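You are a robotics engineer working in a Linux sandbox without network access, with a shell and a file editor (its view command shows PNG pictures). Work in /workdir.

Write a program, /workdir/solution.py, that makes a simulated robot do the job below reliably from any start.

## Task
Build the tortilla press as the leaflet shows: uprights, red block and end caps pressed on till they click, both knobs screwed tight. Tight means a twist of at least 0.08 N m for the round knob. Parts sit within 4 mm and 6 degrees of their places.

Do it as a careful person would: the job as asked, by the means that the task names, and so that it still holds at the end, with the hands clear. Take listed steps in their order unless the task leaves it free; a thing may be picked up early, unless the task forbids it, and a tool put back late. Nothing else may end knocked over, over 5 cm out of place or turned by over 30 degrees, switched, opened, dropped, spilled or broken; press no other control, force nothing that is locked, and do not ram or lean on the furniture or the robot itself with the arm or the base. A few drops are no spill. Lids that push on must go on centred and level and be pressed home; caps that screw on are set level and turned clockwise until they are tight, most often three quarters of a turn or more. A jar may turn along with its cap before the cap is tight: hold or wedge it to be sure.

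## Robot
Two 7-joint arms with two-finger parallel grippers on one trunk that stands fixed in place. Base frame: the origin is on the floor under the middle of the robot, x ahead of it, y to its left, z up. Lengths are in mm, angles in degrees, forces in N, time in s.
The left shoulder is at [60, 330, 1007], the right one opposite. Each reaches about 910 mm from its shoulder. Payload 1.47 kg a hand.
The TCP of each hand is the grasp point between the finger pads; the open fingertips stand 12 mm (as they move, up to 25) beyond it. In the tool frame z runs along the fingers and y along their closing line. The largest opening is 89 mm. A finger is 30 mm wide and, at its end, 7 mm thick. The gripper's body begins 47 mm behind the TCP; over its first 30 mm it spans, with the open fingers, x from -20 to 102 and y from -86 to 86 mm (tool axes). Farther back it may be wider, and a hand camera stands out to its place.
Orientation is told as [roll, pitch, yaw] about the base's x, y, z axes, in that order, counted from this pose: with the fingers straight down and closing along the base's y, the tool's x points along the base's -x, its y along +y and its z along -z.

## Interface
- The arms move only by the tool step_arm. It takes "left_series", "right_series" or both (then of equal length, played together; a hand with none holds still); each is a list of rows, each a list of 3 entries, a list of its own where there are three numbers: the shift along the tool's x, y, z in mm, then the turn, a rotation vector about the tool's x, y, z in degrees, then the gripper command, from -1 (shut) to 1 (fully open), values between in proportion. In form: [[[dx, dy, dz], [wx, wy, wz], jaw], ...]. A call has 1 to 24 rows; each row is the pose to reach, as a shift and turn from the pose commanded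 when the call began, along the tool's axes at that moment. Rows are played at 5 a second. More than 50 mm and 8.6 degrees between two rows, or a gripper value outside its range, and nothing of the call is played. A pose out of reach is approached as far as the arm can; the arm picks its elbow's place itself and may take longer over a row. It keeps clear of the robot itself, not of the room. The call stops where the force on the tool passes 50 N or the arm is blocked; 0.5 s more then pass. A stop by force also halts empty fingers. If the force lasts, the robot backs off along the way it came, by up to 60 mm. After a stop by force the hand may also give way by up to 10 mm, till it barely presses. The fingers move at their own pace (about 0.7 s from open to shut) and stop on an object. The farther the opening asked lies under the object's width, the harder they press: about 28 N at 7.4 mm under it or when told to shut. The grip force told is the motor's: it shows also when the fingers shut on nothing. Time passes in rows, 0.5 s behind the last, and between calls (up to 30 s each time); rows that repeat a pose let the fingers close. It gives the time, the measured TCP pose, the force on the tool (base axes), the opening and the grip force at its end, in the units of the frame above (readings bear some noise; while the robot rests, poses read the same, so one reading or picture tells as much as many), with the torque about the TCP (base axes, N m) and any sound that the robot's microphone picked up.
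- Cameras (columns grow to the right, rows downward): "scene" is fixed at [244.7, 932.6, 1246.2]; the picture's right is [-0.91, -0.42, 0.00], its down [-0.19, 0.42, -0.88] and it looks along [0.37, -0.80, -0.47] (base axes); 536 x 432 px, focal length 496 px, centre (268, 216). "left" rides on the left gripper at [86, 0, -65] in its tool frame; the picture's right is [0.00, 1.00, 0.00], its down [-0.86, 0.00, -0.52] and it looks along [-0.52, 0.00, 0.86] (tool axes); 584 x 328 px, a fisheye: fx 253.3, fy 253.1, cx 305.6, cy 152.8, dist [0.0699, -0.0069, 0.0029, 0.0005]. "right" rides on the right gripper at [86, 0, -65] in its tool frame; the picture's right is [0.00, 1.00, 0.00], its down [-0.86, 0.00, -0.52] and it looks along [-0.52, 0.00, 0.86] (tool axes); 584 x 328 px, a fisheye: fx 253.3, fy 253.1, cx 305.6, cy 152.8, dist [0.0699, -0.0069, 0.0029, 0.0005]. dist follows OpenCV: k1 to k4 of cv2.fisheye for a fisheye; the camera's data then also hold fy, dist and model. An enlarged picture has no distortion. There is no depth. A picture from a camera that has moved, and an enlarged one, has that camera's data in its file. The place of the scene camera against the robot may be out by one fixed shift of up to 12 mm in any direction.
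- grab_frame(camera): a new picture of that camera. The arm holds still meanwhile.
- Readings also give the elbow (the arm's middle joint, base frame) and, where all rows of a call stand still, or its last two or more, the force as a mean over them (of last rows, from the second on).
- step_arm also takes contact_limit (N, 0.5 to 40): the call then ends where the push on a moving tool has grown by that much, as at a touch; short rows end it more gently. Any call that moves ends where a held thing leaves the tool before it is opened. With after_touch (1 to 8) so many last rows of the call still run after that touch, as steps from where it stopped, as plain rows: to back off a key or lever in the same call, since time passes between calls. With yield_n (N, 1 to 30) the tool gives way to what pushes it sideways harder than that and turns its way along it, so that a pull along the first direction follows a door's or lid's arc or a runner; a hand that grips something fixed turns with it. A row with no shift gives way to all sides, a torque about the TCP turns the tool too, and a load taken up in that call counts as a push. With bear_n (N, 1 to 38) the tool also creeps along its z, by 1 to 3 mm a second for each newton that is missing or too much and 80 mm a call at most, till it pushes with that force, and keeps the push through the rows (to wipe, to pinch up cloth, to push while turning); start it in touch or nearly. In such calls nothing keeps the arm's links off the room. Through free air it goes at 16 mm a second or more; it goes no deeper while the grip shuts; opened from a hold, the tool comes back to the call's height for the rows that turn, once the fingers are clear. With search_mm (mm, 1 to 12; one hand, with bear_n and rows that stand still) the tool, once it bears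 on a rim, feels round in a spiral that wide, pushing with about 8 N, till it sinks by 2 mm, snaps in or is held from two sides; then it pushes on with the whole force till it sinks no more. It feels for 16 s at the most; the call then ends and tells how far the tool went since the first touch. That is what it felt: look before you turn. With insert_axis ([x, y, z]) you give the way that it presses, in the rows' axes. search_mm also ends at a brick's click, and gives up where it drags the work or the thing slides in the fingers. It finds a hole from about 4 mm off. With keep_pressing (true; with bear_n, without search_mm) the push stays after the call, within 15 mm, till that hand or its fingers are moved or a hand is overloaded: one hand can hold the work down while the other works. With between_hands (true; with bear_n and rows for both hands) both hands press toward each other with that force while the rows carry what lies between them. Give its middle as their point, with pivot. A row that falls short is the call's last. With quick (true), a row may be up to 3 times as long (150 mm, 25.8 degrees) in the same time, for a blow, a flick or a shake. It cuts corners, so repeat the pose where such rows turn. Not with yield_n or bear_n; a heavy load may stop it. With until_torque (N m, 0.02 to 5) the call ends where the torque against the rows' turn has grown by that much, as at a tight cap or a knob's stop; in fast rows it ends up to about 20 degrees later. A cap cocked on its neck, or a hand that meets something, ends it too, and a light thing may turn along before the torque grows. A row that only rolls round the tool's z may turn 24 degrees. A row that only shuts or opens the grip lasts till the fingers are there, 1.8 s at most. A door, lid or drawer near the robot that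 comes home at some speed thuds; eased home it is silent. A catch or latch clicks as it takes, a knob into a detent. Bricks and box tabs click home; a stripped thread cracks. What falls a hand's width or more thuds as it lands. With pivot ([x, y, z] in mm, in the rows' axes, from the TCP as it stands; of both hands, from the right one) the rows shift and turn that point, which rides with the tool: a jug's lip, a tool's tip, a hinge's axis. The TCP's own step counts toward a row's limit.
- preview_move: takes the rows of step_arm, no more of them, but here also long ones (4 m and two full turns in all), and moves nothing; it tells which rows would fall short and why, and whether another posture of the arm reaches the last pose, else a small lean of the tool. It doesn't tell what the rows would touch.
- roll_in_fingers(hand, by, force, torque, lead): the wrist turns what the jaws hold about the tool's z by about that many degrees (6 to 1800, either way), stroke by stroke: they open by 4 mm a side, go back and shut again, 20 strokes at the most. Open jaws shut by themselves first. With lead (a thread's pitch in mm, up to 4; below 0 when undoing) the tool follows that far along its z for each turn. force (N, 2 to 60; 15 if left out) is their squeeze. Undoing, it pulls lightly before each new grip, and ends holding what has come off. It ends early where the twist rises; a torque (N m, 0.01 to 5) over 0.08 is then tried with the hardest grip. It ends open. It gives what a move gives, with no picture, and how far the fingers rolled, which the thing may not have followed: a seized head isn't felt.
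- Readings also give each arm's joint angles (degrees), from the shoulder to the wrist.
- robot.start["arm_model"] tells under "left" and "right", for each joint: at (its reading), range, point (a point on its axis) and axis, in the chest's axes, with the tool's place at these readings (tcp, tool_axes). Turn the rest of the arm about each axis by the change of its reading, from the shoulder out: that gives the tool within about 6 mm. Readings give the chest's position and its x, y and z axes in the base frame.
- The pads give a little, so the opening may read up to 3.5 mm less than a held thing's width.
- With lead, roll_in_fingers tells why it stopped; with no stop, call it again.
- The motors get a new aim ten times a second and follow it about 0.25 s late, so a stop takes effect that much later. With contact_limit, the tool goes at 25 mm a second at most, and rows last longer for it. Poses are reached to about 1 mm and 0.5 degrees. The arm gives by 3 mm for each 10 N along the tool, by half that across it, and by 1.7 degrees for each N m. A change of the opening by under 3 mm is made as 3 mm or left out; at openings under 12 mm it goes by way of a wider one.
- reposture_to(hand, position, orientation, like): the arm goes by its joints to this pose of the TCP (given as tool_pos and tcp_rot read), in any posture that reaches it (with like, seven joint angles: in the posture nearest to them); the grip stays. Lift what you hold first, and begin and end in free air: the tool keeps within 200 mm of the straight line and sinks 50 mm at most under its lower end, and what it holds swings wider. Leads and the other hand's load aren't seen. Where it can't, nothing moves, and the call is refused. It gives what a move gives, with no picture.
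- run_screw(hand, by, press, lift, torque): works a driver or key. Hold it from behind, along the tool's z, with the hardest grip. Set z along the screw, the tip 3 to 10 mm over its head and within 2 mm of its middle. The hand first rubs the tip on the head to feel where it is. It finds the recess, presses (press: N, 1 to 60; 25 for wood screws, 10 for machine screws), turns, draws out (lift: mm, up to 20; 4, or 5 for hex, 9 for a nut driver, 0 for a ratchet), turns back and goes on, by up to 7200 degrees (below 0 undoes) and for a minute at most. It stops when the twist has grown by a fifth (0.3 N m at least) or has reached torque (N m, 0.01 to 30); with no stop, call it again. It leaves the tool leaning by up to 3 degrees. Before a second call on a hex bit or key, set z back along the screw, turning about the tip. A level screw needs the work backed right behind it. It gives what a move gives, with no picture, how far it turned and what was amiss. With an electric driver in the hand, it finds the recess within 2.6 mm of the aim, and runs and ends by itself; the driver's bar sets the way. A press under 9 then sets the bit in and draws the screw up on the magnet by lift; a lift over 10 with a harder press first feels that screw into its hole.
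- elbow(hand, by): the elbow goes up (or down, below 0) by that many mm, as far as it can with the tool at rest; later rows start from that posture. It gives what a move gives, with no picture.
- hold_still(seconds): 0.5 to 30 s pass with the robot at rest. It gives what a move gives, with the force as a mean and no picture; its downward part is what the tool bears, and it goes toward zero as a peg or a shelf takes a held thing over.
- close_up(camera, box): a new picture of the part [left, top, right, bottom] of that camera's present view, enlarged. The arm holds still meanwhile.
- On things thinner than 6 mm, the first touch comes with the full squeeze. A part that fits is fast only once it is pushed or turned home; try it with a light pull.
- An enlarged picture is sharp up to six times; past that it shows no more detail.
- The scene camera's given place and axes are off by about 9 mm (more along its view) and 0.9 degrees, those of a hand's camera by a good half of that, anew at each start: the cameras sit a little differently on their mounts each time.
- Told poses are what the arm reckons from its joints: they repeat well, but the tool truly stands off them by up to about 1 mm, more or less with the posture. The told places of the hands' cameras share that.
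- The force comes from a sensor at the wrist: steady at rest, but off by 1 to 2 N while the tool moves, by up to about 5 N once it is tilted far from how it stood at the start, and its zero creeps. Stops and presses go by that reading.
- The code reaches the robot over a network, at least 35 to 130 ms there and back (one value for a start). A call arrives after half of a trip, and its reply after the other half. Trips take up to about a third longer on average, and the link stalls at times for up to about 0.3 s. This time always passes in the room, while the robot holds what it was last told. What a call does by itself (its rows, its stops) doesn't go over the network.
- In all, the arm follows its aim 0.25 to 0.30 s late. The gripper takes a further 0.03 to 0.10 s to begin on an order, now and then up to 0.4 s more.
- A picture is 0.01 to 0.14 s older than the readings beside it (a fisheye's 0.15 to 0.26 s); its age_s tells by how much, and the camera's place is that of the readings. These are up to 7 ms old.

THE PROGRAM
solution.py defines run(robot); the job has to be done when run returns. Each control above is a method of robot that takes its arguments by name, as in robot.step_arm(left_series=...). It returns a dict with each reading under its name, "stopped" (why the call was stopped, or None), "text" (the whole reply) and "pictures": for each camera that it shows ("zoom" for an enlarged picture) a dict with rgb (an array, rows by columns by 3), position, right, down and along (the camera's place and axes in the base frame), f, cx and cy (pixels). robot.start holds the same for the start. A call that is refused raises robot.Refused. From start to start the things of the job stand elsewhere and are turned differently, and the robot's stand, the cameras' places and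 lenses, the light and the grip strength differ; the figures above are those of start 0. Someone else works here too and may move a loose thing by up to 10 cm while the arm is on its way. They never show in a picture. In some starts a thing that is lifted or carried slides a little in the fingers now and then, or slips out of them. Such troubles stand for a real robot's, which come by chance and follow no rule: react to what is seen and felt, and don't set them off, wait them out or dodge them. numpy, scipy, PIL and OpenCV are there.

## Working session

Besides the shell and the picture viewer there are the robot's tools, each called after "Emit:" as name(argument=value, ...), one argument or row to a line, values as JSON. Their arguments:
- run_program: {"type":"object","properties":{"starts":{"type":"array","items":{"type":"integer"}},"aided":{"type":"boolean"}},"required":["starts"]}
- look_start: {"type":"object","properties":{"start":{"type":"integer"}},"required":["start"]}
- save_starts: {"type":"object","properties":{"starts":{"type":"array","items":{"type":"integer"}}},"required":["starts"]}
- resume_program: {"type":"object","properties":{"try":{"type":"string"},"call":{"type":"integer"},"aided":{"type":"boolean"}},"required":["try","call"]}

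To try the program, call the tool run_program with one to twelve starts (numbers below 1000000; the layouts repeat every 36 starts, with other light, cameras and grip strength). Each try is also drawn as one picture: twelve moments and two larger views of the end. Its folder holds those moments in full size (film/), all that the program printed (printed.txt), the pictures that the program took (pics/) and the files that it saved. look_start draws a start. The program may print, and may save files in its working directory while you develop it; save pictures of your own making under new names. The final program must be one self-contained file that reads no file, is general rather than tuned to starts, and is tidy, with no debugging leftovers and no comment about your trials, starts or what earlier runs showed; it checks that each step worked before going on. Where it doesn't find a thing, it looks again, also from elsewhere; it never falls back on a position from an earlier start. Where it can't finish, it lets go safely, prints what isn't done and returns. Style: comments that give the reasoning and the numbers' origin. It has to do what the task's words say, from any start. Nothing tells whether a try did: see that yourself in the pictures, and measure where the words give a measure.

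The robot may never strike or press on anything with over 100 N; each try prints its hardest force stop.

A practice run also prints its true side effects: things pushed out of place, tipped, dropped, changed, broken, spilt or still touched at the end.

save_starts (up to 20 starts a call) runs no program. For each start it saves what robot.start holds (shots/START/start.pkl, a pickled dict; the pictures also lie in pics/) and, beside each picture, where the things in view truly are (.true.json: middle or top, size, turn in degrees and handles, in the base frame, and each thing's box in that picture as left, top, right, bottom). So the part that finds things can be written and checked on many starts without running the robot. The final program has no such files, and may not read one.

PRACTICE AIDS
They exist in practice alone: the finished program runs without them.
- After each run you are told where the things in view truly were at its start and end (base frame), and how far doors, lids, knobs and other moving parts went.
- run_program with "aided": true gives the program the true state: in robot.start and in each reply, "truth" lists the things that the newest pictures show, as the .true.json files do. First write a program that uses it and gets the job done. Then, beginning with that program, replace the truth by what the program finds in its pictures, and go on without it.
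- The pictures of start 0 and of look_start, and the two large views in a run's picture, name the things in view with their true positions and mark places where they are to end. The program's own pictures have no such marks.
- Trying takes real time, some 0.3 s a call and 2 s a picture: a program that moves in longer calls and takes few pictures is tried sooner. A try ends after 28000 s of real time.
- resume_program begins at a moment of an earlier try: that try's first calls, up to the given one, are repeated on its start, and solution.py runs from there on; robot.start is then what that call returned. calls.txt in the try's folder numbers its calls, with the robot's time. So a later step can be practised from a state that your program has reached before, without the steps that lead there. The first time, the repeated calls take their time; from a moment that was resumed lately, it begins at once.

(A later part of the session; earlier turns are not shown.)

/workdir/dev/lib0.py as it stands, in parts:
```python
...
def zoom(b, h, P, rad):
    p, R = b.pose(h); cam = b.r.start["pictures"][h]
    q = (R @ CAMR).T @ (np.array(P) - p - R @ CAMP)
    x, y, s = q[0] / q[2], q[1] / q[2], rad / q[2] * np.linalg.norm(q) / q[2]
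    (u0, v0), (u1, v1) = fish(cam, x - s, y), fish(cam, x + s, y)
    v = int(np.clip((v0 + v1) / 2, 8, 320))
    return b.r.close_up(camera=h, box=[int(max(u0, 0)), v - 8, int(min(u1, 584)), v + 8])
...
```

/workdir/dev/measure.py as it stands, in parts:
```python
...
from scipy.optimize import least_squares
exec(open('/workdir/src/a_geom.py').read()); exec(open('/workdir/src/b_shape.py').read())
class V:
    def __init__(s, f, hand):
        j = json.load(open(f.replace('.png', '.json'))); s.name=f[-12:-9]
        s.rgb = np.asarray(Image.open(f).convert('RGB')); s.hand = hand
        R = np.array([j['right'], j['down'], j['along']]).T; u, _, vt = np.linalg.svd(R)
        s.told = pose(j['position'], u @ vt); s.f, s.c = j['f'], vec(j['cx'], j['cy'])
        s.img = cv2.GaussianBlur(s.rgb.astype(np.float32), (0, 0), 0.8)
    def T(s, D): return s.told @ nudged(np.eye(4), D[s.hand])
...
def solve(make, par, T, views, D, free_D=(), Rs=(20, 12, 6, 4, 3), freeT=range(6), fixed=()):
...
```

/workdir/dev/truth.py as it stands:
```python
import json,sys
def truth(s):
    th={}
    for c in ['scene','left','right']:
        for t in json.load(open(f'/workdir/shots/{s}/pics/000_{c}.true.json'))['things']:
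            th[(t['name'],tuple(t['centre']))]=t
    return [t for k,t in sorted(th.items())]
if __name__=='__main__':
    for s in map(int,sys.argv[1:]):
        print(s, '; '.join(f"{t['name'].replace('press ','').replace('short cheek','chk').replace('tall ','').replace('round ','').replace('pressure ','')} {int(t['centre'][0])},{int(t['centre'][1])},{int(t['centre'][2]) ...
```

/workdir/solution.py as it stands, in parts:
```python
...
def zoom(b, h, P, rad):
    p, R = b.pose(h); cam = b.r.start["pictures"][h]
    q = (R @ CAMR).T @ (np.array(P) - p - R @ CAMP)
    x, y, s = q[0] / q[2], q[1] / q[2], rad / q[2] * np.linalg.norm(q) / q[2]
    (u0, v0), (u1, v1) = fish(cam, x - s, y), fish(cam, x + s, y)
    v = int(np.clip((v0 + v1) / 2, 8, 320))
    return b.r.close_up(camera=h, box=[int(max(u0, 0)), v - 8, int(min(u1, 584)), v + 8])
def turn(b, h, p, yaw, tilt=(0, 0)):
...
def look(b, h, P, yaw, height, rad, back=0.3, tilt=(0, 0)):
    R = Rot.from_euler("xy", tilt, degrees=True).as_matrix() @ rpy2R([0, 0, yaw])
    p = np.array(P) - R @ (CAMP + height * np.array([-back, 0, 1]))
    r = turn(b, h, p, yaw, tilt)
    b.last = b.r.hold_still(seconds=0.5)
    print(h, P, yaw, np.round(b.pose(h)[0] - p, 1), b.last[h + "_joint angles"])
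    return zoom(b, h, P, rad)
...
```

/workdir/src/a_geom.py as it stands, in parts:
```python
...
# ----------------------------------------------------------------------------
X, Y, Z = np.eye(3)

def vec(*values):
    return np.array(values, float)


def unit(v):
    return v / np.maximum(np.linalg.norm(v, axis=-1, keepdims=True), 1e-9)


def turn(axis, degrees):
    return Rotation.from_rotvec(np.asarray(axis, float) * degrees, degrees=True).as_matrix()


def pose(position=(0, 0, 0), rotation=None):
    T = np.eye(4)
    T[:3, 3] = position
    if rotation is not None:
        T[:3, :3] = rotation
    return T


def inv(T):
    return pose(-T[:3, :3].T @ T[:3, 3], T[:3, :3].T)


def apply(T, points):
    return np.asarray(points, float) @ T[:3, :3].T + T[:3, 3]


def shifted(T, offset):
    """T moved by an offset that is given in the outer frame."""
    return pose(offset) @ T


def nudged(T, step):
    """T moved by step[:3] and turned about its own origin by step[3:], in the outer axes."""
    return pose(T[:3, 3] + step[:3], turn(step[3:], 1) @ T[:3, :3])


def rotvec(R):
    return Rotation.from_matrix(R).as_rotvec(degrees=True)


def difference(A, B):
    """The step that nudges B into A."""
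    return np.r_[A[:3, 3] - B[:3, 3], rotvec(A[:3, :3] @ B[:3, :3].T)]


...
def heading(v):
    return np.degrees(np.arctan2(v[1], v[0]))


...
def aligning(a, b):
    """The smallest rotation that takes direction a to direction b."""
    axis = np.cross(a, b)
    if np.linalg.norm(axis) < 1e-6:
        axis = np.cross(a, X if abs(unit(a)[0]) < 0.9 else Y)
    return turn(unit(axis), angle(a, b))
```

View /tmp/m.png

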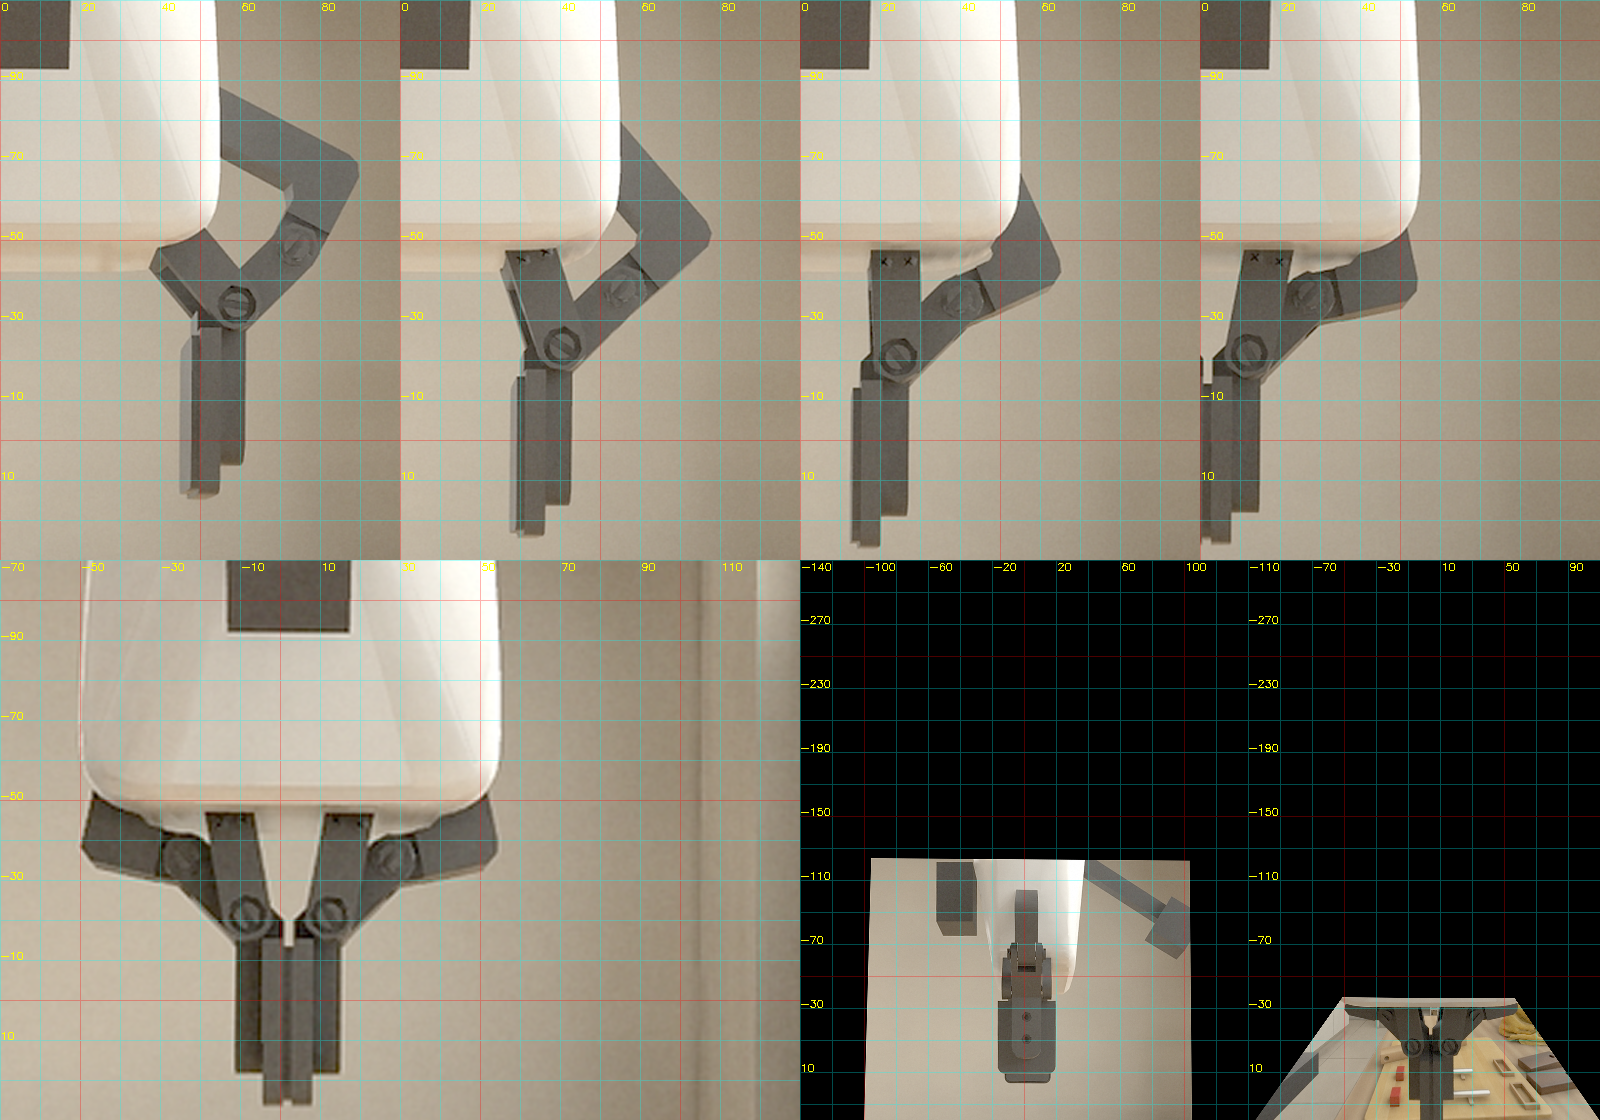

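```bash
cd /workdir
cat > src/b_shape.py <<'EOF'


# ----------------------------------------------------------------------------
# Shapes: boxes and rods, with the edges and colours that a camera can see of them
# ----------------------------------------------------------------------------
PLAIN, HOLE, METAL = range(3)   # kinds of edge


class Shape:
    """A rigid thing. Each edge sample is a short piece of a rounded edge: a point on the axis
    of the rounding, the edge's direction, both faces' normals, the radius, a weight and a kind.
    Each spot is a surface point with its normal and a weight, listed under its colour."""

    def __init__(self, name, spacing=4.0):
        self.name, self.spacing = name, spacing
        self.boxes, self.rods, self.samples, self.spots = [], [], [], {}

    def line(self, a, b, n1, n2, rounding=0.0, weight=1.0, kind=PLAIN):
        length = np.linalg.norm(b - a)
        margin = min(0.25, (1.5 + rounding) / length)
        for s in np.linspace(margin, 1 - margin, max(2, int(length / self.spacing))):
            point = a + s * (b - a) - rounding * (n1 + n2)
            self.samples.append(np.r_[point, unit(b - a), n1, n2, rounding, weight, kind])

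    def ring(self, centre, normal, radius, side=1.0, rounding=0.0, weight=1.0, kind=PLAIN):
        """The rim of a rod's end. A mere mark on a face has no side face, told by side = FLAT;
        a hole's rim has side = -FLAT, which points to its dark side."""
        u = unit(np.cross(normal, X if abs(normal[0]) < 0.9 else Y))
        for a in np.linspace(0, 360, max(14, int(6.3 * radius / self.spacing)), endpoint=False):
            out = turn(normal, a) @ u
            point = centre + radius * out - rounding * (normal + side * out)
            self.samples.append(np.r_[point, np.cross(normal, out), normal, side * out, rounding, weight, kind])

    def hole(self, centre, normal, radius, weight=1.0):
        self.ring(centre, normal, radius, -FLAT, weight=weight, kind=HOLE)
        self.spot("hole", centre, normal, 4)

    def spot(self, colour, point, normal, weight=1.0):
        self.spots.setdefault(colour, []).append(np.r_[point, normal, weight])

    def box(self, low, high, rounding=0.0, weight=1.0, colour=None):
        low, high = vec(*low), vec(*high)
        self.boxes.append((low, high))
        for k in range(3):
            i, j = (k + 1) % 3, (k + 2) % 3
            for si, sj in itertools.product((-1, 1), repeat=2) if weight else ():
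                a = low.copy()
                a[i], a[j] = (low, high)[si > 0][i], (low, high)[sj > 0][j]
                self.line(a, a + AXES[k] * (high - low), si * AXES[i], sj * AXES[j], rounding, weight)
            for side, u, v in itertools.product((0, 1), (0.25, 0.75), (0.25, 0.75)) if colour else ():
                share = side * AXES[k] + u * AXES[i] + v * AXES[j]
                self.spot(colour, low + share * (high - low), (2 * side - 1) * AXES[k])

    def rod(self, x, y, z0, z1, radius, weight=1.0, kind=PLAIN, colour=None):
        """A cylinder along z. Its two outlines are samples with no normals, one for each side."""
        self.rods.append((vec(x, y, (z0 + z1) / 2), radius, (z1 - z0) / 2))
        for z in np.linspace(z0 + 1.5, z1 - 1.5, max(3, int((z1 - z0) / self.spacing))):
            for side in (-1, 1):
                self.samples.append(np.r_[x, y, z, side * Z, np.zeros(6), radius, weight, kind])
        for share, a in itertools.product((0.3, 0.7), range(0, 360, 45)) if colour else ():
            out = turn(Z, a) @ X
            self.spot(colour, vec(x, y, z0 + share * (z1 - z0)) + radius * out, out)

    def done(self):
        self.samples = np.array(self.samples).reshape(-1, 15)
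        self.spots = {colour: np.array(rows) for colour, rows in self.spots.items()}
        corners = [low + vec(*share) * (high - low) for low, high in self.boxes
                   for share in itertools.product((0, 1), repeat=3)]
        corners += [centre + turn(Z, a) @ vec(radius, 0, side * half) for centre, radius, half in self.rods
                    for a in range(0, 360, 30) for side in (-1, 1)]
        self.corners = np.array(corners)
        self.middle = (self.corners.min(0) + self.corners.max(0)) / 2
        self.radius = np.linalg.norm(self.corners - self.middle, axis=1).max()
        return self

    def distance(self, points):
        """Signed distance from the surface, below 0 inside."""
        offsets = [np.abs(points - (low + high) / 2) - (high - low) / 2 for low, high in self.boxes]
        for centre, radius, half in self.rods:
            d = points - centre
            offsets.append(np.stack([np.hypot(d[..., 0], d[..., 1]) - radius, np.abs(d[..., 2]) - half], -1))
        return np.min([np.linalg.norm(np.maximum(q, 0), axis=-1) + np.minimum(q.max(-1), 0) for q in offsets], 0)

    def hides(self, points, eye, grow):
        """Which points have some of the shape, grown by so many mm, between them and the eye."""
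        ray = eye - points
        ray = np.where(np.abs(ray) < 1e-9, 1e-9, ray)
        hidden = np.zeros(len(points), bool)
        for low, high in self.boxes:
            t0, t1 = (low - grow - points) / ray, (high + grow - points) / ray
            hidden |= np.maximum(np.minimum(t0, t1).max(1), 0) < np.minimum(np.maximum(t0, t1).min(1), 1)
        for centre, radius, half in self.rods:
            d = points - centre
            a = (ray[:, :2] ** 2).sum(1)
            nearest = -(d[:, :2] * ray[:, :2]).sum(1) / a
            square = nearest ** 2 - ((d[:, :2] ** 2).sum(1) - (radius + grow) ** 2) / a
            chord = np.sqrt(np.maximum(square, 0))
            t0, t1 = (-half - grow - d[:, 2]) / ray[:, 2], (half + grow - d[:, 2]) / ray[:, 2]
            enter = np.maximum(np.maximum(nearest - chord, np.minimum(t0, t1)), 0)
            hidden |= (square > 0) & (enter < np.minimum(np.minimum(nearest + chord, np.maximum(t0, t1)), 1))
        return hidden

    def edges(self, eye):
        """The edge samples that an eye sees: points, directions, weights, kinds and second normals."""
        s = self.samples
        axis, along, n1, n2, radius = s[:, :3], s[:, 3:6], s[:, 6:9], s[:, 9:12], s[:, 12:13]
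        sight = unit(eye - axis)
        f1, f2 = (n1 * sight).sum(1), (n2 * sight).sum(1)
        outward = unit(np.cross(along, sight))
        outward *= np.where(((n1 + n2) * outward).sum(1) < 0, -1, 1)[:, None]
        crease = (f1 > 0.05) & (f2 > 0.05)
        points = axis + radius * np.where(crease[:, None], unit(n1 + n2), outward)
        # Between two faces of one colour an edge is faint and its highlight wanders.
        weight = s[:, 13] * np.where(crease, 0.4, 1.0)
        seen = (~n1.any(1) | (np.maximum(f1, f2) > 0.15)) & ~self.hides(points, eye, -0.9)
        seen &= np.abs((along * sight).sum(1)) < 0.95
        return points[seen], along[seen], weight[seen], s[seen, 14], n2[seen]
EOF
sed -i 's/^X, Y, Z = np.eye(3)/X, Y, Z = AXES = np.eye(3)/' src/a_geom.py
sed -i 's/^PLAIN, HOLE, METAL = range(3)   # kinds of edge/&\nFLAT = 1e-3                     # length of the second normal of an edge that has no second face/' src/b_shape.py
cat > dev/m4.py <<'EOF'
# fixtures on the boards, measured on a rectified picture
import re
src=open('/workdir/dev/measure.py').read(); exec(src)
fs = sorted(glob.glob('/workdir/runs/007_start5/pics/*zoom.png'))
D = {'left': vec(1.83,-3.27,3.71,.3,.23,-.27), 'right': vec(-0.91,-0.9,-4.97,-0.075,-0.54,-0.16)}
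def back(i, hand, uv, z):
    v = V(fs[i], hand); T = v.T(D); d = T[:3,:3] @ np.r_[(vec(*uv) + .5 - v.c) / v.f, 1]
    return (T[:3,3] + d * (z - T[2,3]) / d[2]).round(1)
k = 1/0.75
for n, uv in dict(f1a=(1036-876,1346-1314), f1b=(1114-876,1484-1314), f2a=(1048-876,1546-1314), f2b=(1110-876,1637-1314)).items(): print(n, back(41,'left',vec(*uv)*k,760)[:2]-(540,285))
for n, uv in dict(f1a=(77-0,1270-876), f1b=(155,1272-876), f2a=(195,1275-876), f2b=(273,1277-876), corner=(68,1226-876)).items(): print(n, back(26,'right',vec(*uv)*k,760 if n!='corner' else 750)[:2])
for n, uv in dict(r1a=(1593-1314,106), r1b=(1609-1314,189), r2a=(1583-1314,265), r2b=(1600-1314,342), edge=(10,47)).items(): print(n, back(12,'right',vec(*uv)*k,755 if n!='edge' else 750)[:2])
EOF
python3 dev/m4.py; python3 - <<'EOF'
import sys; sys.path.insert(0,'/workdir/dev')
from truth import truth
import numpy as np
for s in range(24):
    t={}
    for x in truth(s): t.setdefault(x['name'],[]).append(x)
    if 'press lever board' in t:
        b=t['press lever board'][0]; a=np.radians(b['yaw']+90); R=np.array([[np.cos(a),np.sin(a)],[-np.sin(a),np.cos(a)]])
        print(s,b['centre'],b['yaw'],[(n,(R@(np.array(x['centre'][:2])-b['centre'][:2])).round().tolist()) for n in ('long pin','short pin','red end cap') for x in t[n]])
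print({x['name']:x['size'] for s in range(24) for x in truth(s) if 'leaf' in x['name']}, [(s,x['centre'],x['yaw'],x['tilt']) for s in range(24) for x in truth(s) if 'leaf' in x['name']])
EOF
```

```text
f1a [-111.1  -17.1]
f1b [-138.9   27.4]
f2a [-111.7   52.7]
f2b [-139.    97.2]
f1a [ 693.7 -293.9]
f1b [ 692.5 -339.1]
f2a [ 690.6 -362.3]
f2b [ 689.5 -407.9]
corner [ 716.4 -289.8]
r1a [ 572.5 -298.3]
r1b [ 578.5 -326.2]
r2a [ 569.6 -352.5]
r2b [ 576. -380.]
edge [ 478.2 -276.5]
4 [591.0, -283.0, 750.0] -93.0 [('long pin', [9.0, 88.0]), ('short pin', [2.0, 34.0]), ('red end cap', [-116.0, 34.0]), ('red end cap', [-116.0, 88.0])]
7 [635.0, -355.0, 750.0] -90.0 [('long pin', [8.0, 88.0]), ('short pin', [2.0, 34.0]), ('red end cap', [-117.0, 88.0]), ('red end cap', [-116.0, 34.0])]
12 [579.0, -334.0, 750.0] -89.0 [('long pin', [10.0, 88.0]), ('short pin', [2.0, 34.0]), ('red end cap', [-116.0, 35.0]), ('red end cap', [-115.0, 89.0])]
16 [590.0, -290.0, 750.0] -93.0 [('long pin', [8.0, 89.0]), ('short pin', [2.0, 34.0]), ('red end cap', [-116.0, 34.0]), ('red end cap', [-117.0, 88.0])]
18 [640.0, -333.0, 750.0] -85.0 [('long pin', [9.0, 88.0]), ('short pin', [2.0, 34.0]), ('red end cap', [-116.0, 87.0]), ('red end cap', [-117.0, 33.0])]
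20 [588.0, -387.0, 750.0] -90.0 [('long pin', [9.0, 88.0]), ('short pin', [2.0, 34.0]), ('red end cap', [-116.0, 35.0]), ('red end cap', [-116.0, 89.0])]
{} []
```

```bash
cd /workdir; cat > dev/m5.py <<'EOF'
# leaflet corners by intersecting rays of two pictures (start 1)
exec(open('/workdir/dev/measure.py').read().replace("exec(open('/workdir/src/b_shape.py').read())",""))
def ray(f, uv):
    j = json.load(open(f)); R = np.array([j['right'], j['down'], j['along']]).T
    return vec(*j['position']), unit(R @ np.r_[(vec(*uv) - (j['cx'], j['cy'])) / j['f'], 1])
def cross(rs):
    A = sum(np.eye(3) - np.outer(d, d) for p, d in rs); return np.linalg.solve(A, sum((np.eye(3) - np.outer(d, d)) @ p for p, d in rs))
def fray(f, uv):
    j = json.load(open(f)); R = np.array([j['right'], j['down'], j['along']]).T
    K = np.array([[j['f'],0,j['cx']],[0,j['fy'],j['cy']],[0,0,1]]); x = cv2.fisheye.undistortPoints(np.array([[uv]],float), K, np.array(j['dist']))[0,0]
    return vec(*j['position']), unit(R @ np.r_[x, 1])
S='/workdir/runs/003_start1/pics/001_zoom.json'; F='/workdir/runs/004_start1/pics/003_right.json'
raw=lambda x,y:(584-x/.8,328-y/.8)
T = inv(pose((876,-139,740), turn(Z, 7)))
for n,a,b in (('top left',(78,20),None),('top right',(509,43),None),('foot right',(503,380),None)):
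    p,d=ray(S,a); print(n, [apply(T,p+d*(z-p[2])/d[2]).round() for z in ((1005,) if 'top' in n else (742,))])
for n,b in (('bottom left',(133,214)),('bottom right',(357,195))):
    p,d=fray(F,raw(*b)); print(n, apply(T,p+d*(742-p[2])/d[2]).round())
EOF
python3 dev/m5.py
```

```text
top left [array([119., 274., 265.])]
top right [array([ 153., -163.,  265.])]
foot right [array([ 118., -204.,    2.])]
bottom left [-85. 213.   2.]
bottom right [-102. -206.    2.]
```

```bash
cd /workdir
cat > src/c_parts.py <<'EOF'


# ----------------------------------------------------------------------------
# The kit. All sizes were measured on enlarged pictures of the parts.
# The press frame lies in the middle of the base's top, x toward the tall posts.
# As the leaflet shows, the pins go in along +y, from the side of the plate's stud.
# ----------------------------------------------------------------------------
BASE_HEIGHT = 34.0
MORTISE_DEPTH = 23.0
HINGE_X = 105.0                 # the cheeks stand at -105, the posts at +105
CHEEK_Y, POST_Y = 32.0, 25.0    # middles of the mortises
PLATE_HINGE_Z, LEVER_HINGE_Z = 26.0, 71.0
SIDES = (X, -X, Y, -Y, Z, -Z)


def kit_part(shape, colour, symmetry, rests, holds, grams):
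    """symmetry: how many turns about z leave it the same. rests: its directions that can point
    up while it lies still. holds: (closing axis, width, points to grip about) for the fingers."""
    shape.colour, shape.rests, shape.holds, shape.grams = colour, rests, holds, grams
    shape.twins = [pose(rotation=turn(Z, 360 * k / symmetry)) for k in range(symmetry)]
    return shape.done()


def make_base():
    s = Shape("base", 5)
    s.box((-140, -85, -BASE_HEIGHT), (140, 85, 0), weight=0.6)
    for x, y in ((-HINGE_X, CHEEK_Y), (-HINGE_X, -CHEEK_Y), (HINGE_X, POST_Y), (HINGE_X, -POST_Y)):
        for side in (-1, 1):
            s.line(vec(x - 18.4, y + side * 9.4, 0), vec(x + 18.4, y + side * 9.4, 0), Z, -side * FLAT * Y, 0, 2, HOLE)
            s.line(vec(x + side * 18.4, y - 9.4, 0), vec(x + side * 18.4, y + 9.4, 0), Z, -side * FLAT * X, 0, 2, HOLE)
    s.ring(vec(0, 0, 0.2), Z, 68, FLAT)
    for a in range(0, 360, 30):
        s.spot("pale", turn(Z, a) @ vec(55, 0, 0), Z)
    return kit_part(s, "wood", 1, [Z], [], 1000)


def make_upright(name, length, hole_z):
    """Origin in the middle; the hole is at the +z end and runs along y."""
    s = Shape(name, 3)
    s.box((-18, -9, -length / 2), (18, 9, length / 2), 1.0, colour="brown")
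    for side in (-1, 1):
        s.hole(vec(0, side * 9, hole_z + MORTISE_DEPTH - length / 2), side * Y, 5.9)
    # Held 45 mm or more over its foot, it can go 10 mm into the mortise with the fingers clear.
    points = [vec(0, 0, z - length / 2) for z in np.arange(length - 12, 20, -11)]
    return kit_part(s, "brown", 2, [Y, X, Z, -Z], [(X, 36, points), (Y, 18, points)], 0.42 * length)


def add_stud(s, x, y, z):
    s.rod(x, y, z, z + 11, 3, kind=METAL, colour="steel")
    s.ring(vec(x, y, z + 11), Z, 3, rounding=0.6, kind=METAL)
    s.spot("steel", vec(x, y, z + 11), Z, 6)


def make_plate():
    """Origin in the middle of the underside; the rib's tongue points along -x."""
    s = Shape("plate", 5)
    s.box((-75, -75, 0), (75, 75, 14), 0.5)
    s.box((-120, -22, 14), (60, 22, 38), 0.7)
    s.hole(vec(-15, 0, 38), Z, 5.4, 2)
    for side in (-1, 1):
        s.hole(vec(-HINGE_X, side * 22, PLATE_HINGE_Z), side * Y, 5.7)
    add_stud(s, 45, -53, 14)
    # Slab and rib together balance at x = -11.
    return kit_part(s, "wood", 1, [Z], [(Y, 44, [vec(-11, 0, 26)])], 300)


def make_lever():
    """Origin in the middle of the bar; the hole is at the +x end."""
    s = Shape("lever", 5)
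    s.box((-127.5, -15, -13), (127.5, 15, 13), 1.0)
    for side in (-1, 1):
        s.hole(vec(112.5, side * 15, 0), side * Y, 5.9)
    add_stud(s, -109.5, 0, 13)
    points = [vec(x, 0, 0) for x in (0, -20, 20)]
    return kit_part(s, "wood", 1, [Z, Y, -Y], [(Y, 30, points), (Z, 26, points)], 120)


def make_block():
    """Origin at the root of its peg. It can balance on the peg, or tip over it to one side."""
    s = Shape("block", 3)
    s.box((-28, -16, 0), (28, 16, 20), 1.0, colour="red")
    s.rod(0, 0, -13, 0, 5, 0.5)
    rests = [Z, -Z, Y, X, turn(X, -48) @ Z, turn(Y, 29) @ Z]
    holds = [(Y, 32, [vec(x, 0, 10) for x in (0, -14, 14)]), (X, 56, [vec(0, 0, 10)])]
    return kit_part(s, "red", 2, rests, holds, 25)


def make_pin(name, length):
    """Origin under the head; the shaft runs along +z."""
    s = Shape(name, 2.5)
    s.box((-10, -10, -16), (10, 10, 0), 1.5, colour="black")
    s.rod(0, 0, 0, length, 5, kind=METAL, colour="steel")
    s.ring(vec(0, 0, length), Z, 5, rounding=1, weight=2, kind=METAL)
    points = [vec(0, 0, z) for z in (-10, -14, -18, -22)]
    return kit_part(s, "black", 4, [X], [(X, 20, points)], 60)


def make_cap():
    """Origin at the mouth of its bore; the body lies along +z."""
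    s = Shape("cap", 2)
    s.box((-10, -10, 0), (10, 10, 18), 1.0, colour="red")
    s.hole(vec(0, 0, 0), -Z, 5.5)
    points = [vec(0, 0, z) for z in (10, 14, 18, 22)]
    return kit_part(s, "red", 4, [X, Z, -Z], [(X, 20, points)], 8)


def make_knob():
    """Origin at the mouth of its thread. On its side it leans on head and foot, 17 degrees off level."""
    s = Shape("knob", 2)
    s.rod(0, 0, 0, 15, 9, colour="brown")
    s.rod(0, 0, 19, 30, 15, colour="brown")
    s.rods[-1] = (vec(0, 0, 24.5), 15, 7.5)     # the solid head includes its cone and its rounded top
    s.ring(vec(0, 0, 0), -Z, 9)
    s.ring(vec(0, 0, 19), -Z, 15)
    s.ring(vec(0, 0, 32), Z, 15, rounding=3)
    s.hole(vec(0, 0, 0), -Z, 3.3, 0.5)
    s.spot("brown", vec(0, 0, 32), Z, 4)
    return kit_part(s, "brown", 24, [Z, -Z, turn(X, -73) @ Z], [(X, 30, [vec(0, 0, 25)])], 10)


def make_board(name, fittings):
    """A 330 x 240 mm tray, origin in the middle of its top, with its low frames and rests."""
    s = Shape(name, 8)
    s.box((-165, -120, -10), (165, 120, 0), 1.0)
    for x, y in itertools.product(np.linspace(-150, 150, 7), np.linspace(-105, 105, 5)):
        s.spot("yellow", vec(x, y, 0), Z)
    for x, y, length, width, height in fittings:
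        s.box((x - length / 2, y - width / 2, 0), (x + length / 2, y + width / 2, height))
    return kit_part(s, "yellow", 1, [Z], [], 0)


BASE, PLATE, LEVER, BLOCK, CAP, KNOB = make_base(), make_plate(), make_lever(), make_block(), make_cap(), make_knob()
CHEEK = make_upright("cheek", 68, PLATE_HINGE_Z)
POST = make_upright("post", 112, LEVER_HINGE_Z)
LONG_PIN, SHORT_PIN = make_pin("long pin", 94), make_pin("short pin", 80)
PLATE_BOARD = make_board("plate board", [(-125, 5, 28, 45, 10), (-125, 75, 28, 45, 10), (90, -87, 56, 32, 16)])
LEVER_BOARD = make_board("lever board", [(130, 88, 28, 45, 10), (130, 19, 28, 45, 10),
                                         (27, 88, 7, 28, 5), (26, 34, 7, 28, 5)])

# Where each part belongs, in the press frame.
ALONG_PIN = turn(X, -90)
CHEEK_SEATS = [pose((-HINGE_X, y, 34 - MORTISE_DEPTH)) for y in (CHEEK_Y, -CHEEK_Y)]
POST_SEATS = [pose((HINGE_X, y, 56 - MORTISE_DEPTH)) for y in (POST_Y, -POST_Y)]
PLATE_SEAT = pose()
LONG_PIN_SEAT = pose((-HINGE_X, -CHEEK_Y - 9, PLATE_HINGE_Z), ALONG_PIN)
BLOCK_SEAT = pose((-15, 0, 38))
LEVER_SEAT = pose((HINGE_X - 112.5, 0, LEVER_HINGE_Z))
SHORT_PIN_SEAT = pose((HINGE_X, -POST_Y - 9, LEVER_HINGE_Z), ALONG_PIN)
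CAP_SEATS = [pose((HINGE_X, POST_Y + 9, LEVER_HINGE_Z), ALONG_PIN),
             pose((-HINGE_X, CHEEK_Y + 9, PLATE_HINGE_Z), ALONG_PIN)]
KNOB_SEATS = [PLATE_SEAT @ pose((45, -53, 14)), LEVER_SEAT @ pose((-109.5, 0, 13))]


# ----------------------------------------------------------------------------
# The hand, in the tool frame, measured on pictures from the other hand
# ----------------------------------------------------------------------------
CAMERA_MOUNT = pose((86, 0, -65), np.array([Y, unit(vec(-0.855, 0, -0.519)), unit(vec(-0.519, 0, 0.855))]).T)
FULL_OPENING = 88.8


def tip_reach(opening):
    """How far the fingertips stand beyond the TCP: they swing on 55 mm links."""
    return np.sqrt(55 ** 2 - (opening / 2 - 8.9) ** 2) - 30


def knuckle(opening):
    """(y, z) of the outer corner of a finger's linkage."""
    table = (0, 22, 53, 89)
    return np.interp(opening, table, (52, 63, 76, 87)), np.interp(opening, table, (-37, -43, -52, -68))


def hand_shape(opening):
    """The parts of the hand that stand in its own camera's view."""
    s, half, tip = Shape("hand"), opening / 2, tip_reach(opening)
    for side in (-1, 1):
        for x, y0, y1, z0, z1 in ((15, 0, 7, -40, 0), (8, 7, 13, -45, -7), (14, 3, 20, -75, -39), (12, 15, 45, -75, -48)):
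            low, high = sorted((side * (half + y0), side * (half + y1)))
            s.box((-x, low, tip + z0), (x, high, tip + z1), weight=0)
    s.box((-25, -55, -150), (28, 55, -46), weight=0)
    return s.done()


def hand_balls(opening):
    """The hand as balls: x, y, z, radius, and the share of a safety margin that each needs.
    The pads are known best and have to come closest."""
    half, tip = opening / 2, tip_reach(opening)
    corner_y, corner_z = knuckle(opening)
    finger = [(x, half + 3.5, tip - z, 3.5, 0) for x in (-11.5, -4, 4, 11.5) for z in (3.5, 11, 19, 27, 36)]
    finger += [(0, half + 6.5, tip - z, 6.5, 0.1) for z in (13, 22, 31, 40)]
    finger += [(x, half + y, tip - z, 7.5, 0.2) for x in (-6, 6) for y, z in ((12, 46), (21, 53), (29, 60))]
    finger += [(0, corner_y - 8, corner_z - 2, 9, 0.4), (0, (corner_y + half + 21) / 2, (corner_z + tip - 62) / 2, 9, 0.4)]
    balls = finger + [(x, -y, z, r, share) for x, y, z, r, share in finger]
    balls += [(x, y, -59, 13, 0.4) for x in (-8, 15) for y in (-40, -20, 0, 20, 40)]
    balls += [(0, y, z, r, 1) for y in (-25, 0, 25) for z, r in ((-85, 30), (-120, 36))]
    balls += [(-43, 0, z, 20, 1) for z in (-112, -138)]
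    balls += [(90, 0, -72, 21, 0.6), (68, 0, -94, 11, 1), (50, 0, -108, 11, 1)]
    balls += [(0, 0, z, 43, 1) for z in (-160, -195, -230, -260)]
    return np.array(balls)
EOF
cat > src/d_vision.py <<'EOF'


# ----------------------------------------------------------------------------
# Pictures, and fitting a shape's edges to them
# ----------------------------------------------------------------------------
class View:
    """An enlarged picture of a hand's camera: a plain pinhole picture."""

    def __init__(self, picture, arm):
        self.arm, self.hand = arm, hand_shape(arm.opening)
        axes = np.array([picture["right"], picture["down"], picture["along"]], float).T
        self.told = pose(picture["position"], Rotation.from_matrix(axes).as_matrix())
        self.tool = self.told @ inv(CAMERA_MOUNT)
        self.focal, self.centre = picture["f"], vec(picture["cx"], picture["cy"]) - 0.5
        self.rgb = np.asarray(picture["rgb"])
        self.size = vec(*self.rgb.shape[1::-1])

    @property
    def camera(self):
        return self.told @ self.arm.mount_error

    def project(self, points):
        q = apply(inv(self.camera), points)
        return q[..., :2] / np.maximum(q[..., 2:], 1) * self.focal + self.centre

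    def shows(self, points, border=3, screens=()):
        """Which points are in the picture and behind neither the fingers nor one of the screens."""
        uv, eye = self.project(points), self.camera[:3, 3]
        seen = ((uv > border) & (uv < self.size - 1 - border)).all(1)
        for shape, T, grow in [(self.hand, self.tool, 1.5)] + [(shape, T, -0.3) for shape, T in screens]:
            back = inv(T)
            seen[seen] = ~shape.hides(apply(back, points[seen]), apply(back, eye), grow)
        return seen

    def blurred(self, sigma):
        return cv2.GaussianBlur(self.rgb.astype(np.float32), (0, 0), sigma)


def sample(image, uv):
    uv = np.clip(uv, -1e4, 1e4).astype(np.float32)
    return cv2.remap(image, uv[..., 0], uv[..., 1], cv2.INTER_LINEAR, borderMode=cv2.BORDER_REPLICATE)


def contrast(slope):
    """The strength of a relative change of colour. Shadows change only the brightness, so hue counts more."""
    bright = slope.mean(-1, keepdims=True)
    return np.sqrt(bright[..., 0] ** 2 + 4 * ((slope - bright) ** 2).sum(-1))


class Crossings:
    """What a picture shows across each visible edge sample of a group of shapes, within span mm."""

    def __init__(self, view, members, T, screens, span):
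        self.view = view
        eye = view.camera[:3, 3]
        self.scale = view.focal / max(apply(inv(view.camera), apply(T @ members[0][1], members[0][0].middle))[2], 60)
        step = max(1.0, span * self.scale / 9)
        self.steps = step * np.arange(-9, 10) if step > 1 else np.arange(-np.ceil(span * self.scale) - 2, np.ceil(span * self.scale) + 3)
        columns = []
        for k, (shape, place) in enumerate(members):
            points, along, weight, kind, inward = shape.edges(apply(inv(T @ place), eye))
            others = [(s, T @ p) for s, p in members[:k] + members[k + 1:]]
            seen = view.shows(apply(T @ place, points), 4, list(screens) + others)
            R = place[:3, :3].T
            columns.append([c[seen] for c in (apply(place, points), along @ R, weight, kind, inward @ R)])
        self.points, along, self.weight, kind, inward = (np.concatenate(c) for c in zip(*columns))
        if not len(self.points):
            return
        self.uv = view.project(apply(T, self.points))
        tangent = unit(view.project(apply(T, self.points + along)) - self.uv)
        self.normal = np.c_[-tangent[:, 1], tangent[:, 0]]
        image = view.blurred(max(0.8, 0.6 * step))
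        across = np.r_[self.steps[0] - step, self.steps, self.steps[-1] + step]
        line = self.uv[:, None] + across[None, :, None] * self.normal[:, None]
        colours = np.mean([sample(image, line + k * tangent[:, None]) for k in (-3, -1.5, 0, 1.5, 3)], 0)
        slope = (colours[:, 2:] - colours[:, :-2]) / (colours[:, 2:] + colours[:, :-2] + 40)
        strength = contrast(slope)
        # A shiny rod has bright streaks of its own, so only its change from grey to wood counts.
        strength[kind == METAL] = 1.5 * np.abs(slope[..., 0] - slope[..., 2])[kind == METAL]
        darker = np.sign(((view.project(apply(T, self.points + unit(inward))) - self.uv) * self.normal).sum(1))
        strength[(kind == HOLE)[:, None] & (slope.mean(-1) * darker[:, None] > 0)] *= 0.2
        before, after = np.roll(strength, 1, 1), np.roll(strength, -1, 1)
        is_peak = (strength >= before) & (strength > after)
        is_peak[:, [0, -1]] = False
        self.peaks = self.steps + step * np.clip(0.5 * (before - after) / np.minimum(before + after - 2 * strength, -1e-9), -1, 1)
        # Grain and noise give about 0.01, the faintest true edges 0.02, dark parts 0.1 and more.
        self.merit = is_peak * strength ** 2 / (strength ** 2 + 0.025 ** 2) * (0.6 + 0.4 * strength / strength.max(1, keepdims=True).clip(1e-6))

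    def match(self, T, spread):
        """For each sample, the way in mm to the best edge within about spread mm, and that edge's merit."""
        now = ((self.view.project(apply(T, self.points)) - self.uv) * self.normal).sum(1)
        ways = (self.peaks - now[:, None]) / self.scale
        merit = self.merit * np.exp(-0.5 * (ways / max(spread, 1 / self.scale)) ** 2)
        rows, best = np.arange(len(now)), merit.argmax(1)
        return ways[rows, best], merit[rows, best]

    def slopes(self, T):
        """How each sample moves across its edge with a nudge of the group, and with one of the camera."""
        camera = self.view.camera
        world = apply(T, self.points)
        q = apply(inv(camera), world)
        g = np.c_[self.normal, -(self.normal * q[:, :2]).sum(1) / q[:, 2]] * self.view.focal / self.scale / q[:, 2:]
        outer = g @ camera[:3, :3].T
        return np.c_[outer, np.radians(np.cross(world - T[:3, 3], outer)), -g, -np.radians(np.cross(q, g))]


def fit(members, T, views, spread, spans=(6, 3, 1.5), screens=(), calibrate=False):
    """Moves a group of (shape, place) from T till its edges lie on those in the views.
    spread: how far T may be off, three lengths and three angles about the outer axes.
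    With calibrate, the mounting error of the views' camera is found along with it.
    Returns the pose and the share of the visible edges that were found there, 0 to 1."""
    start, count = T, 12 if calibrate else 6
    prior = 1 / np.r_[spread, 5, 5, 5, 1, 1, 1][:count] ** 2
    for span in spans:
        sets = [Crossings(view, members, T, screens, span) for view in views]
        sets = [c for c in sets if len(c.points) > 5]
        if not sets:
            return T, 0.0
        for share in (0.6, 0.45, 0.3, 0.3):
            offset = np.r_[difference(T, start), difference(views[0].arm.mount_error, np.eye(4))][:count]
            H, b = np.diag(prior), -prior * offset
            for c in sets:
                way, merit = c.match(T, share * span)
                # Errors of neighbouring samples go together: a picture is worth about 40 readings of 0.25 mm.
                w = c.weight * merit / (1 + (way / (0.3 * span)) ** 2) * min(1, 40 / c.weight.sum()) / 0.25 ** 2
                J = c.slopes(T)[:, :count]
                H, b = H + J.T @ (J * w[:, None]), b + J.T @ (w * way)
            step = np.linalg.solve(H, b)
            T = nudged(T, step[:6])
            if calibrate:
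                views[0].arm.mount_error = views[0].arm.mount_error @ nudged(np.eye(4), step[6:])
    found = sum(c.weight @ c.match(T, 0.5 * spans[-1])[1] for c in sets)
    return T, found / sum(c.weight.sum() for c in sets)


def alone(shape):
    return [(shape, np.eye(4))]
EOF
cat > src/e_arm.py <<'EOF'


# ----------------------------------------------------------------------------
# The arms
# ----------------------------------------------------------------------------
DOWN = np.diag([-1.0, 1.0, -1.0])   # the tool's axes at roll, pitch and yaw 0
UPPER_ARM, FOREARM = 297.7, 351.2   # these four lengths are those of robot.start["arm_model"]
WRIST_BACK, WRIST_ASIDE = 247.0, 76.0


class Trouble(Exception):
    """A step did not work out."""


def hand_rotation(twist, swing=(0, 0, 0)):
    """The fingers down and turned by twist about the vertical, then swung by a level rotation vector."""
    return turn(swing, 1) @ turn(Z, twist) @ DOWN


def twist_and_swing(R):
    swing = aligning(-Z, R[:, 2])
    return heading(swing.T @ R @ DOWN @ X), rotvec(swing)


class Arm:
    def __init__(self, link, side):
        self.link, self.side = link, side
        self.sign = 1 if side == "left" else -1
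        start = link.robot.start
        self.shoulder = vec(*start["chest position"]) + start["arm_model"][side]["point"][0]
        self.lens = {key: start["pictures"][side][key] for key in ("f", "fy", "cx", "cy", "dist")}
        self.picture_size = start["pictures"][side]["rgb"].shape[1::-1]
        self.mount_error = np.eye(4)
        self.jaw = 1.0
        self.held, self.in_hand = None, None    # a Thing, and its pose in the tool frame

    def reading(self, name):
        return np.array(self.link.last[f"{self.side}_{name}"], float)

    @property
    def pose(self):
        R = Rotation.from_euler("xyz", self.reading("tcp_rot"), degrees=True).as_matrix()
        return pose(self.reading("tool_pos"), R @ DOWN)

    @property
    def opening(self):
        return float(self.reading("opening"))

    @property
    def force(self):
        return self.reading("contact_force")

    def posture(self, tools):
        """For a stack of tool poses: the share of the arm's length needed, the last joint's angle
        (about the tool's z, 0 with the camera away from the shoulder) and the wrist's place."""
        z, hub = tools[..., :3, 2], tools[..., :3, 3] - WRIST_BACK * tools[..., :3, 2]
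        out = hub - self.shoulder
        ahead = unit(np.cross(z, np.cross(Z, out)))
        wrist = hub - WRIST_ASIDE * ahead
        stretch = np.linalg.norm(wrist - self.shoulder, axis=-1) / (UPPER_ARM + FOREARM)
        x = tools[..., :3, 0]
        return stretch, np.degrees(np.arctan2((np.cross(ahead, x) * z).sum(-1), (ahead * x).sum(-1))), wrist

    def rows(self, poses):
        here = self.pose
        local = [inv(here) @ T for T in poses]
        return [[T[:3, 3].tolist(), rotvec(T[:3, :3]).tolist(), self.jaw] for T in local]

    def follow(self, poses, **options):
        """Plays poses, one a row, and tells why the arm stopped short, if it did."""
        for k in range(0, len(poses), 22):
            chunk = list(poses[k:k + 22])
            # The arm ends up to 1 mm off its aim; a row more keeps the first step of a call legal.
            chunk = line_poses(self.pose, chunk[0], 49, 8.4)[-2:] + chunk[1:]
            stopped = self.link.call("step_arm", **{self.side + "_series": self.rows(chunk)}, **options)["stopped"]
            if stopped:
                return stopped
        return None

    def move(self, T, step=45, **options):
        return self.follow(line_poses(self.pose, T, step), **options)

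    def shift(self, offset, step=45, **options):
        return self.move(shifted(self.pose, offset), step, **options)

    def stay(self, count=1, **options):
        return self.link.call("step_arm", **{self.side + "_series": self.rows([self.pose] * count)}, **options)

    def set_jaw(self, opening):
        """Takes effect with the next rows."""
        self.jaw = float(np.clip(2 * opening / FULL_OPENING - 1, -1, 1))

    def grip(self, opening):
        self.set_jaw(opening)
        self.stay()

    def look(self, point, radius):
        """An enlarged picture of so many mm around a point."""
        if self.link.moved:     # a picture is up to 0.26 s old, and the arm settles for some tenths more
            self.link.call("hold_still", seconds=0.5)
        q = apply(inv(self.pose @ CAMERA_MOUNT), point)
        x, y = q[:2] / max(q[2], 30)
        half = float(np.clip(radius * np.linalg.norm(q) / max(q[2], 30) ** 2, 0.2, 0.9))
        # The picture comes square, as wide as the box, so a flat box can reach past the fisheye's top.
        lens = self.lens
        K = np.array([[lens["f"], 0, lens["cx"]], [0, lens["fy"], lens["cy"]], [0, 0, 1]])
        ends = cv2.fisheye.distortPoints(np.array([[[x - half, y], [x + half, y]]]), K, vec(*lens["dist"]))[0]
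        width, height = self.picture_size
        left = int(np.clip(ends[0, 0], 0, width - 60))
        right = int(np.clip(ends[1, 0], left + 60, width))
        row = int(np.clip(ends[:, 1].mean(), 8, height - 8))
        reply = self.link.call("close_up", camera=self.side, box=[left, row - 8, right, row + 8])
        return View(reply["pictures"]["zoom"], self)


def line_poses(A, B, step, degrees=8.0):
    """Even steps from A to B, without A."""
    way = difference(B, A)
    count = int(max(1, np.ceil(np.linalg.norm(way[:3]) / step), np.ceil(np.linalg.norm(way[3:]) / degrees)))
    return [nudged(A, way * k / count) for k in range(1, count + 1)]


class Link:
    """Makes the calls and keeps the newest readings."""

    def __init__(self, robot):
        self.robot, self.last, self.moved = robot, robot.start, False
        self.clicks = 0

    def call(self, name, **arguments):
        reply = getattr(self.robot, name)(**arguments)
        if "left_tool_pos" in reply:
            self.last = reply
        self.moved = name not in ("hold_still", "close_up")
        self.clicks += "click" in reply["text"].lower()
        trace_call(self, name, arguments, reply)  # DEBUG
        return reply
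EOF
cat > dev/debug.py <<'EOF'


# ---- development aids (not part of the final program) ----
import pickle, time, traceback, os
CALLS = [0]
def log(*a):
    with open("log.txt", "a") as f:
        f.write(" ".join(np.array2string(x, precision=1, suppress_small=True) if isinstance(x, np.ndarray) else f"{x:.2f}" if isinstance(x, float) else str(x) for x in a) + "\n")
def pp(T):
    return np.array2string(T[:3, 3], precision=1, suppress_small=True) + np.array2string(Rotation.from_matrix(T[:3, :3]).as_euler("xyz", degrees=True), precision=1, suppress_small=True)
def trace_call(link, name, args, reply):
    CALLS[0] += 1
    extra = [l for l in reply["text"].split("\n") if not l.startswith(("left_", "right_", "chest", "t:", "left joints", "right joints"))]
    s = f"#{CALLS[0]} t={link.last['t']} {name} " + str({k: (len(v) if k.endswith('series') else np.round(v, 2).tolist() if isinstance(v, (list, float)) else v) for k, v in args.items()})
    if name not in ("close_up", "hold_still", "preview_move"):
        for h in ("left", "right"):
            if h + "_series" in args or args.get("hand") == h:
                s += f" {h[0]} p={reply[h+'_tool_pos']} r={reply[h+'_tcp_rot']} F={reply[h+'_contact_force']} M={reply[h+'_torque']} o={reply[h+'_opening']} g={reply[h+'_finger_force']} q={np.round(reply[h+'_joint angles']).astype(int).tolist()}"
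    if name == "close_up":
        side = args["camera"]
        with open("views.txt", "a") as f: f.write(f"{CALLS[0]} {side} {link.last[side + '_opening']}\n")
        extra = []
    with open("calls_log.txt", "a") as f: f.write(s + (" || " + " | ".join(extra) if extra else "") + "\n")
    if reply.get("truth"): link.truth = reply["truth"]
def overlay(name, views, items, scale=0.75):
    from PIL import Image
    ims = []
    for v in views:
        im = np.ascontiguousarray(v.rgb.copy())
        for shape, T in items:
            P = apply(T, shape.edges(apply(inv(T), v.camera[:3, 3]))[0])
            P = P[v.shows(P, 0, [(s, t) for s, t in items if t is not T])]
            for u in v.project(P): cv2.circle(im, (int(u[0] * 16), int(u[1] * 16)), 14, (0, 255, 255), -1, cv2.LINE_AA, 4)
        ims.append(cv2.resize(im, None, fx=scale, fy=scale, interpolation=cv2.INTER_AREA))
    Image.fromarray(np.hstack(ims)).save(name if "/" in name else f"ov_{CALLS[0]:03d}_{name.replace(' ', '_')}.jpg", quality=88)
EOF
cat > dev/build.py <<'EOF'
"""build.py [final | extra files...]: concatenates src/*.py into solution.py"""
import sys, glob
args = sys.argv[1:]
parts = [open(f).read() for f in sorted(glob.glob('/workdir/src/*.py'))]
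text = "".join(parts)
if args[:1] == ['final']:
    text = "".join(l for l in text.splitlines(True) if not l.rstrip().endswith('# DEBUG'))
else:
    text += open('/workdir/dev/debug.py').read() + "".join("\n\n" + open(f).read() for f in args)
open('/workdir/solution.py', 'w').write(text)
compile(text, 'solution.py', 'exec')
print(len(text.splitlines()), 'lines')
EOF
cat > dev/x1.py <<'EOF'
def run(robot):
    link = Link(robot); L, R = Arm(link, "left"), Arm(link, "right")
    L.move(pose((400, 400, 1000), hand_rotation(100)))
    R.move(pose((450, -330, 1000), hand_rotation(-100)))
    R.move(pose((450, -330, 1000), hand_rotation(-180)))
    for T in (pose((700, -330, 850), hand_rotation(-180)), pose((860, -330, 800), hand_rotation(-180)), pose((860, -270, 770), hand_rotation(-180, (0, -25, 0)))):
        r = link.call("preview_move", right_series=R.rows([T])); log(r.keys(), r["text"], R.posture(T)[:2])
    # posture model against the true joints, in leaning poses
    for p, tw, sw in (((550, -105, 900), -180, (0, -45, 0)), ((550, -105, 900), -90, (0, -45, 0)), ((550, -105, 900), 0, (0, -45, 0)), ((550, -105, 900), 0, (0, -60, 0)),
                      ((550, -105, 900), -90, (0, -60, 0)), ((550, -105, 900), -180, (0, -60, 0)), ((480, -200, 900), -180, (0, -45, 0)), ((480, -200, 900), -180, (45, 0, 0)),
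                      ((600, -300, 900), -180, (-45, 0, 0)), ((500, -300, 900), -180, (0, 30, 0)), ((860, -330, 900), -180, (0, -28, 0)), ((500, -330, 950), -180, (0, 0, 0)),
                      ((500, -330, 950), -90, (0, 0, 0)), ((500, -330, 950), 0, (0, 0, 0)), ((500, -330, 950), 20, (0, 0, 0))):
        T = pose(p, hand_rotation(tw, sw)); st = R.move(T)
        log(p, tw, sw, st, np.array(gap(R.pose, T)), np.array(R.posture(T)[:2]) * (100, 1), R.reading("joint angles"), R.reading("elbow"))
    r = link.call("reposture_to", hand="right", position=[500, -330, 950], orientation=[0, 0, 60]); log(R.reading("joint angles"), r["t"])
    # small corrections
    T = shifted(R.pose, (3, 2, 1))
    for k in range(4):
        R.move(T); log(difference(R.pose, T)); link.call("hold_still", seconds=0.5); log("  ", difference(R.pose, T))
    T = shifted(R.pose, (-30, 20, -30))
    for k in range(3):
        R.move(T); log(difference(R.pose, T)); link.call("hold_still", seconds=0.5); log("  ", difference(R.pose, T))
EOF
python3 dev/build.py dev/x1.py
```

```text
732 lines
```

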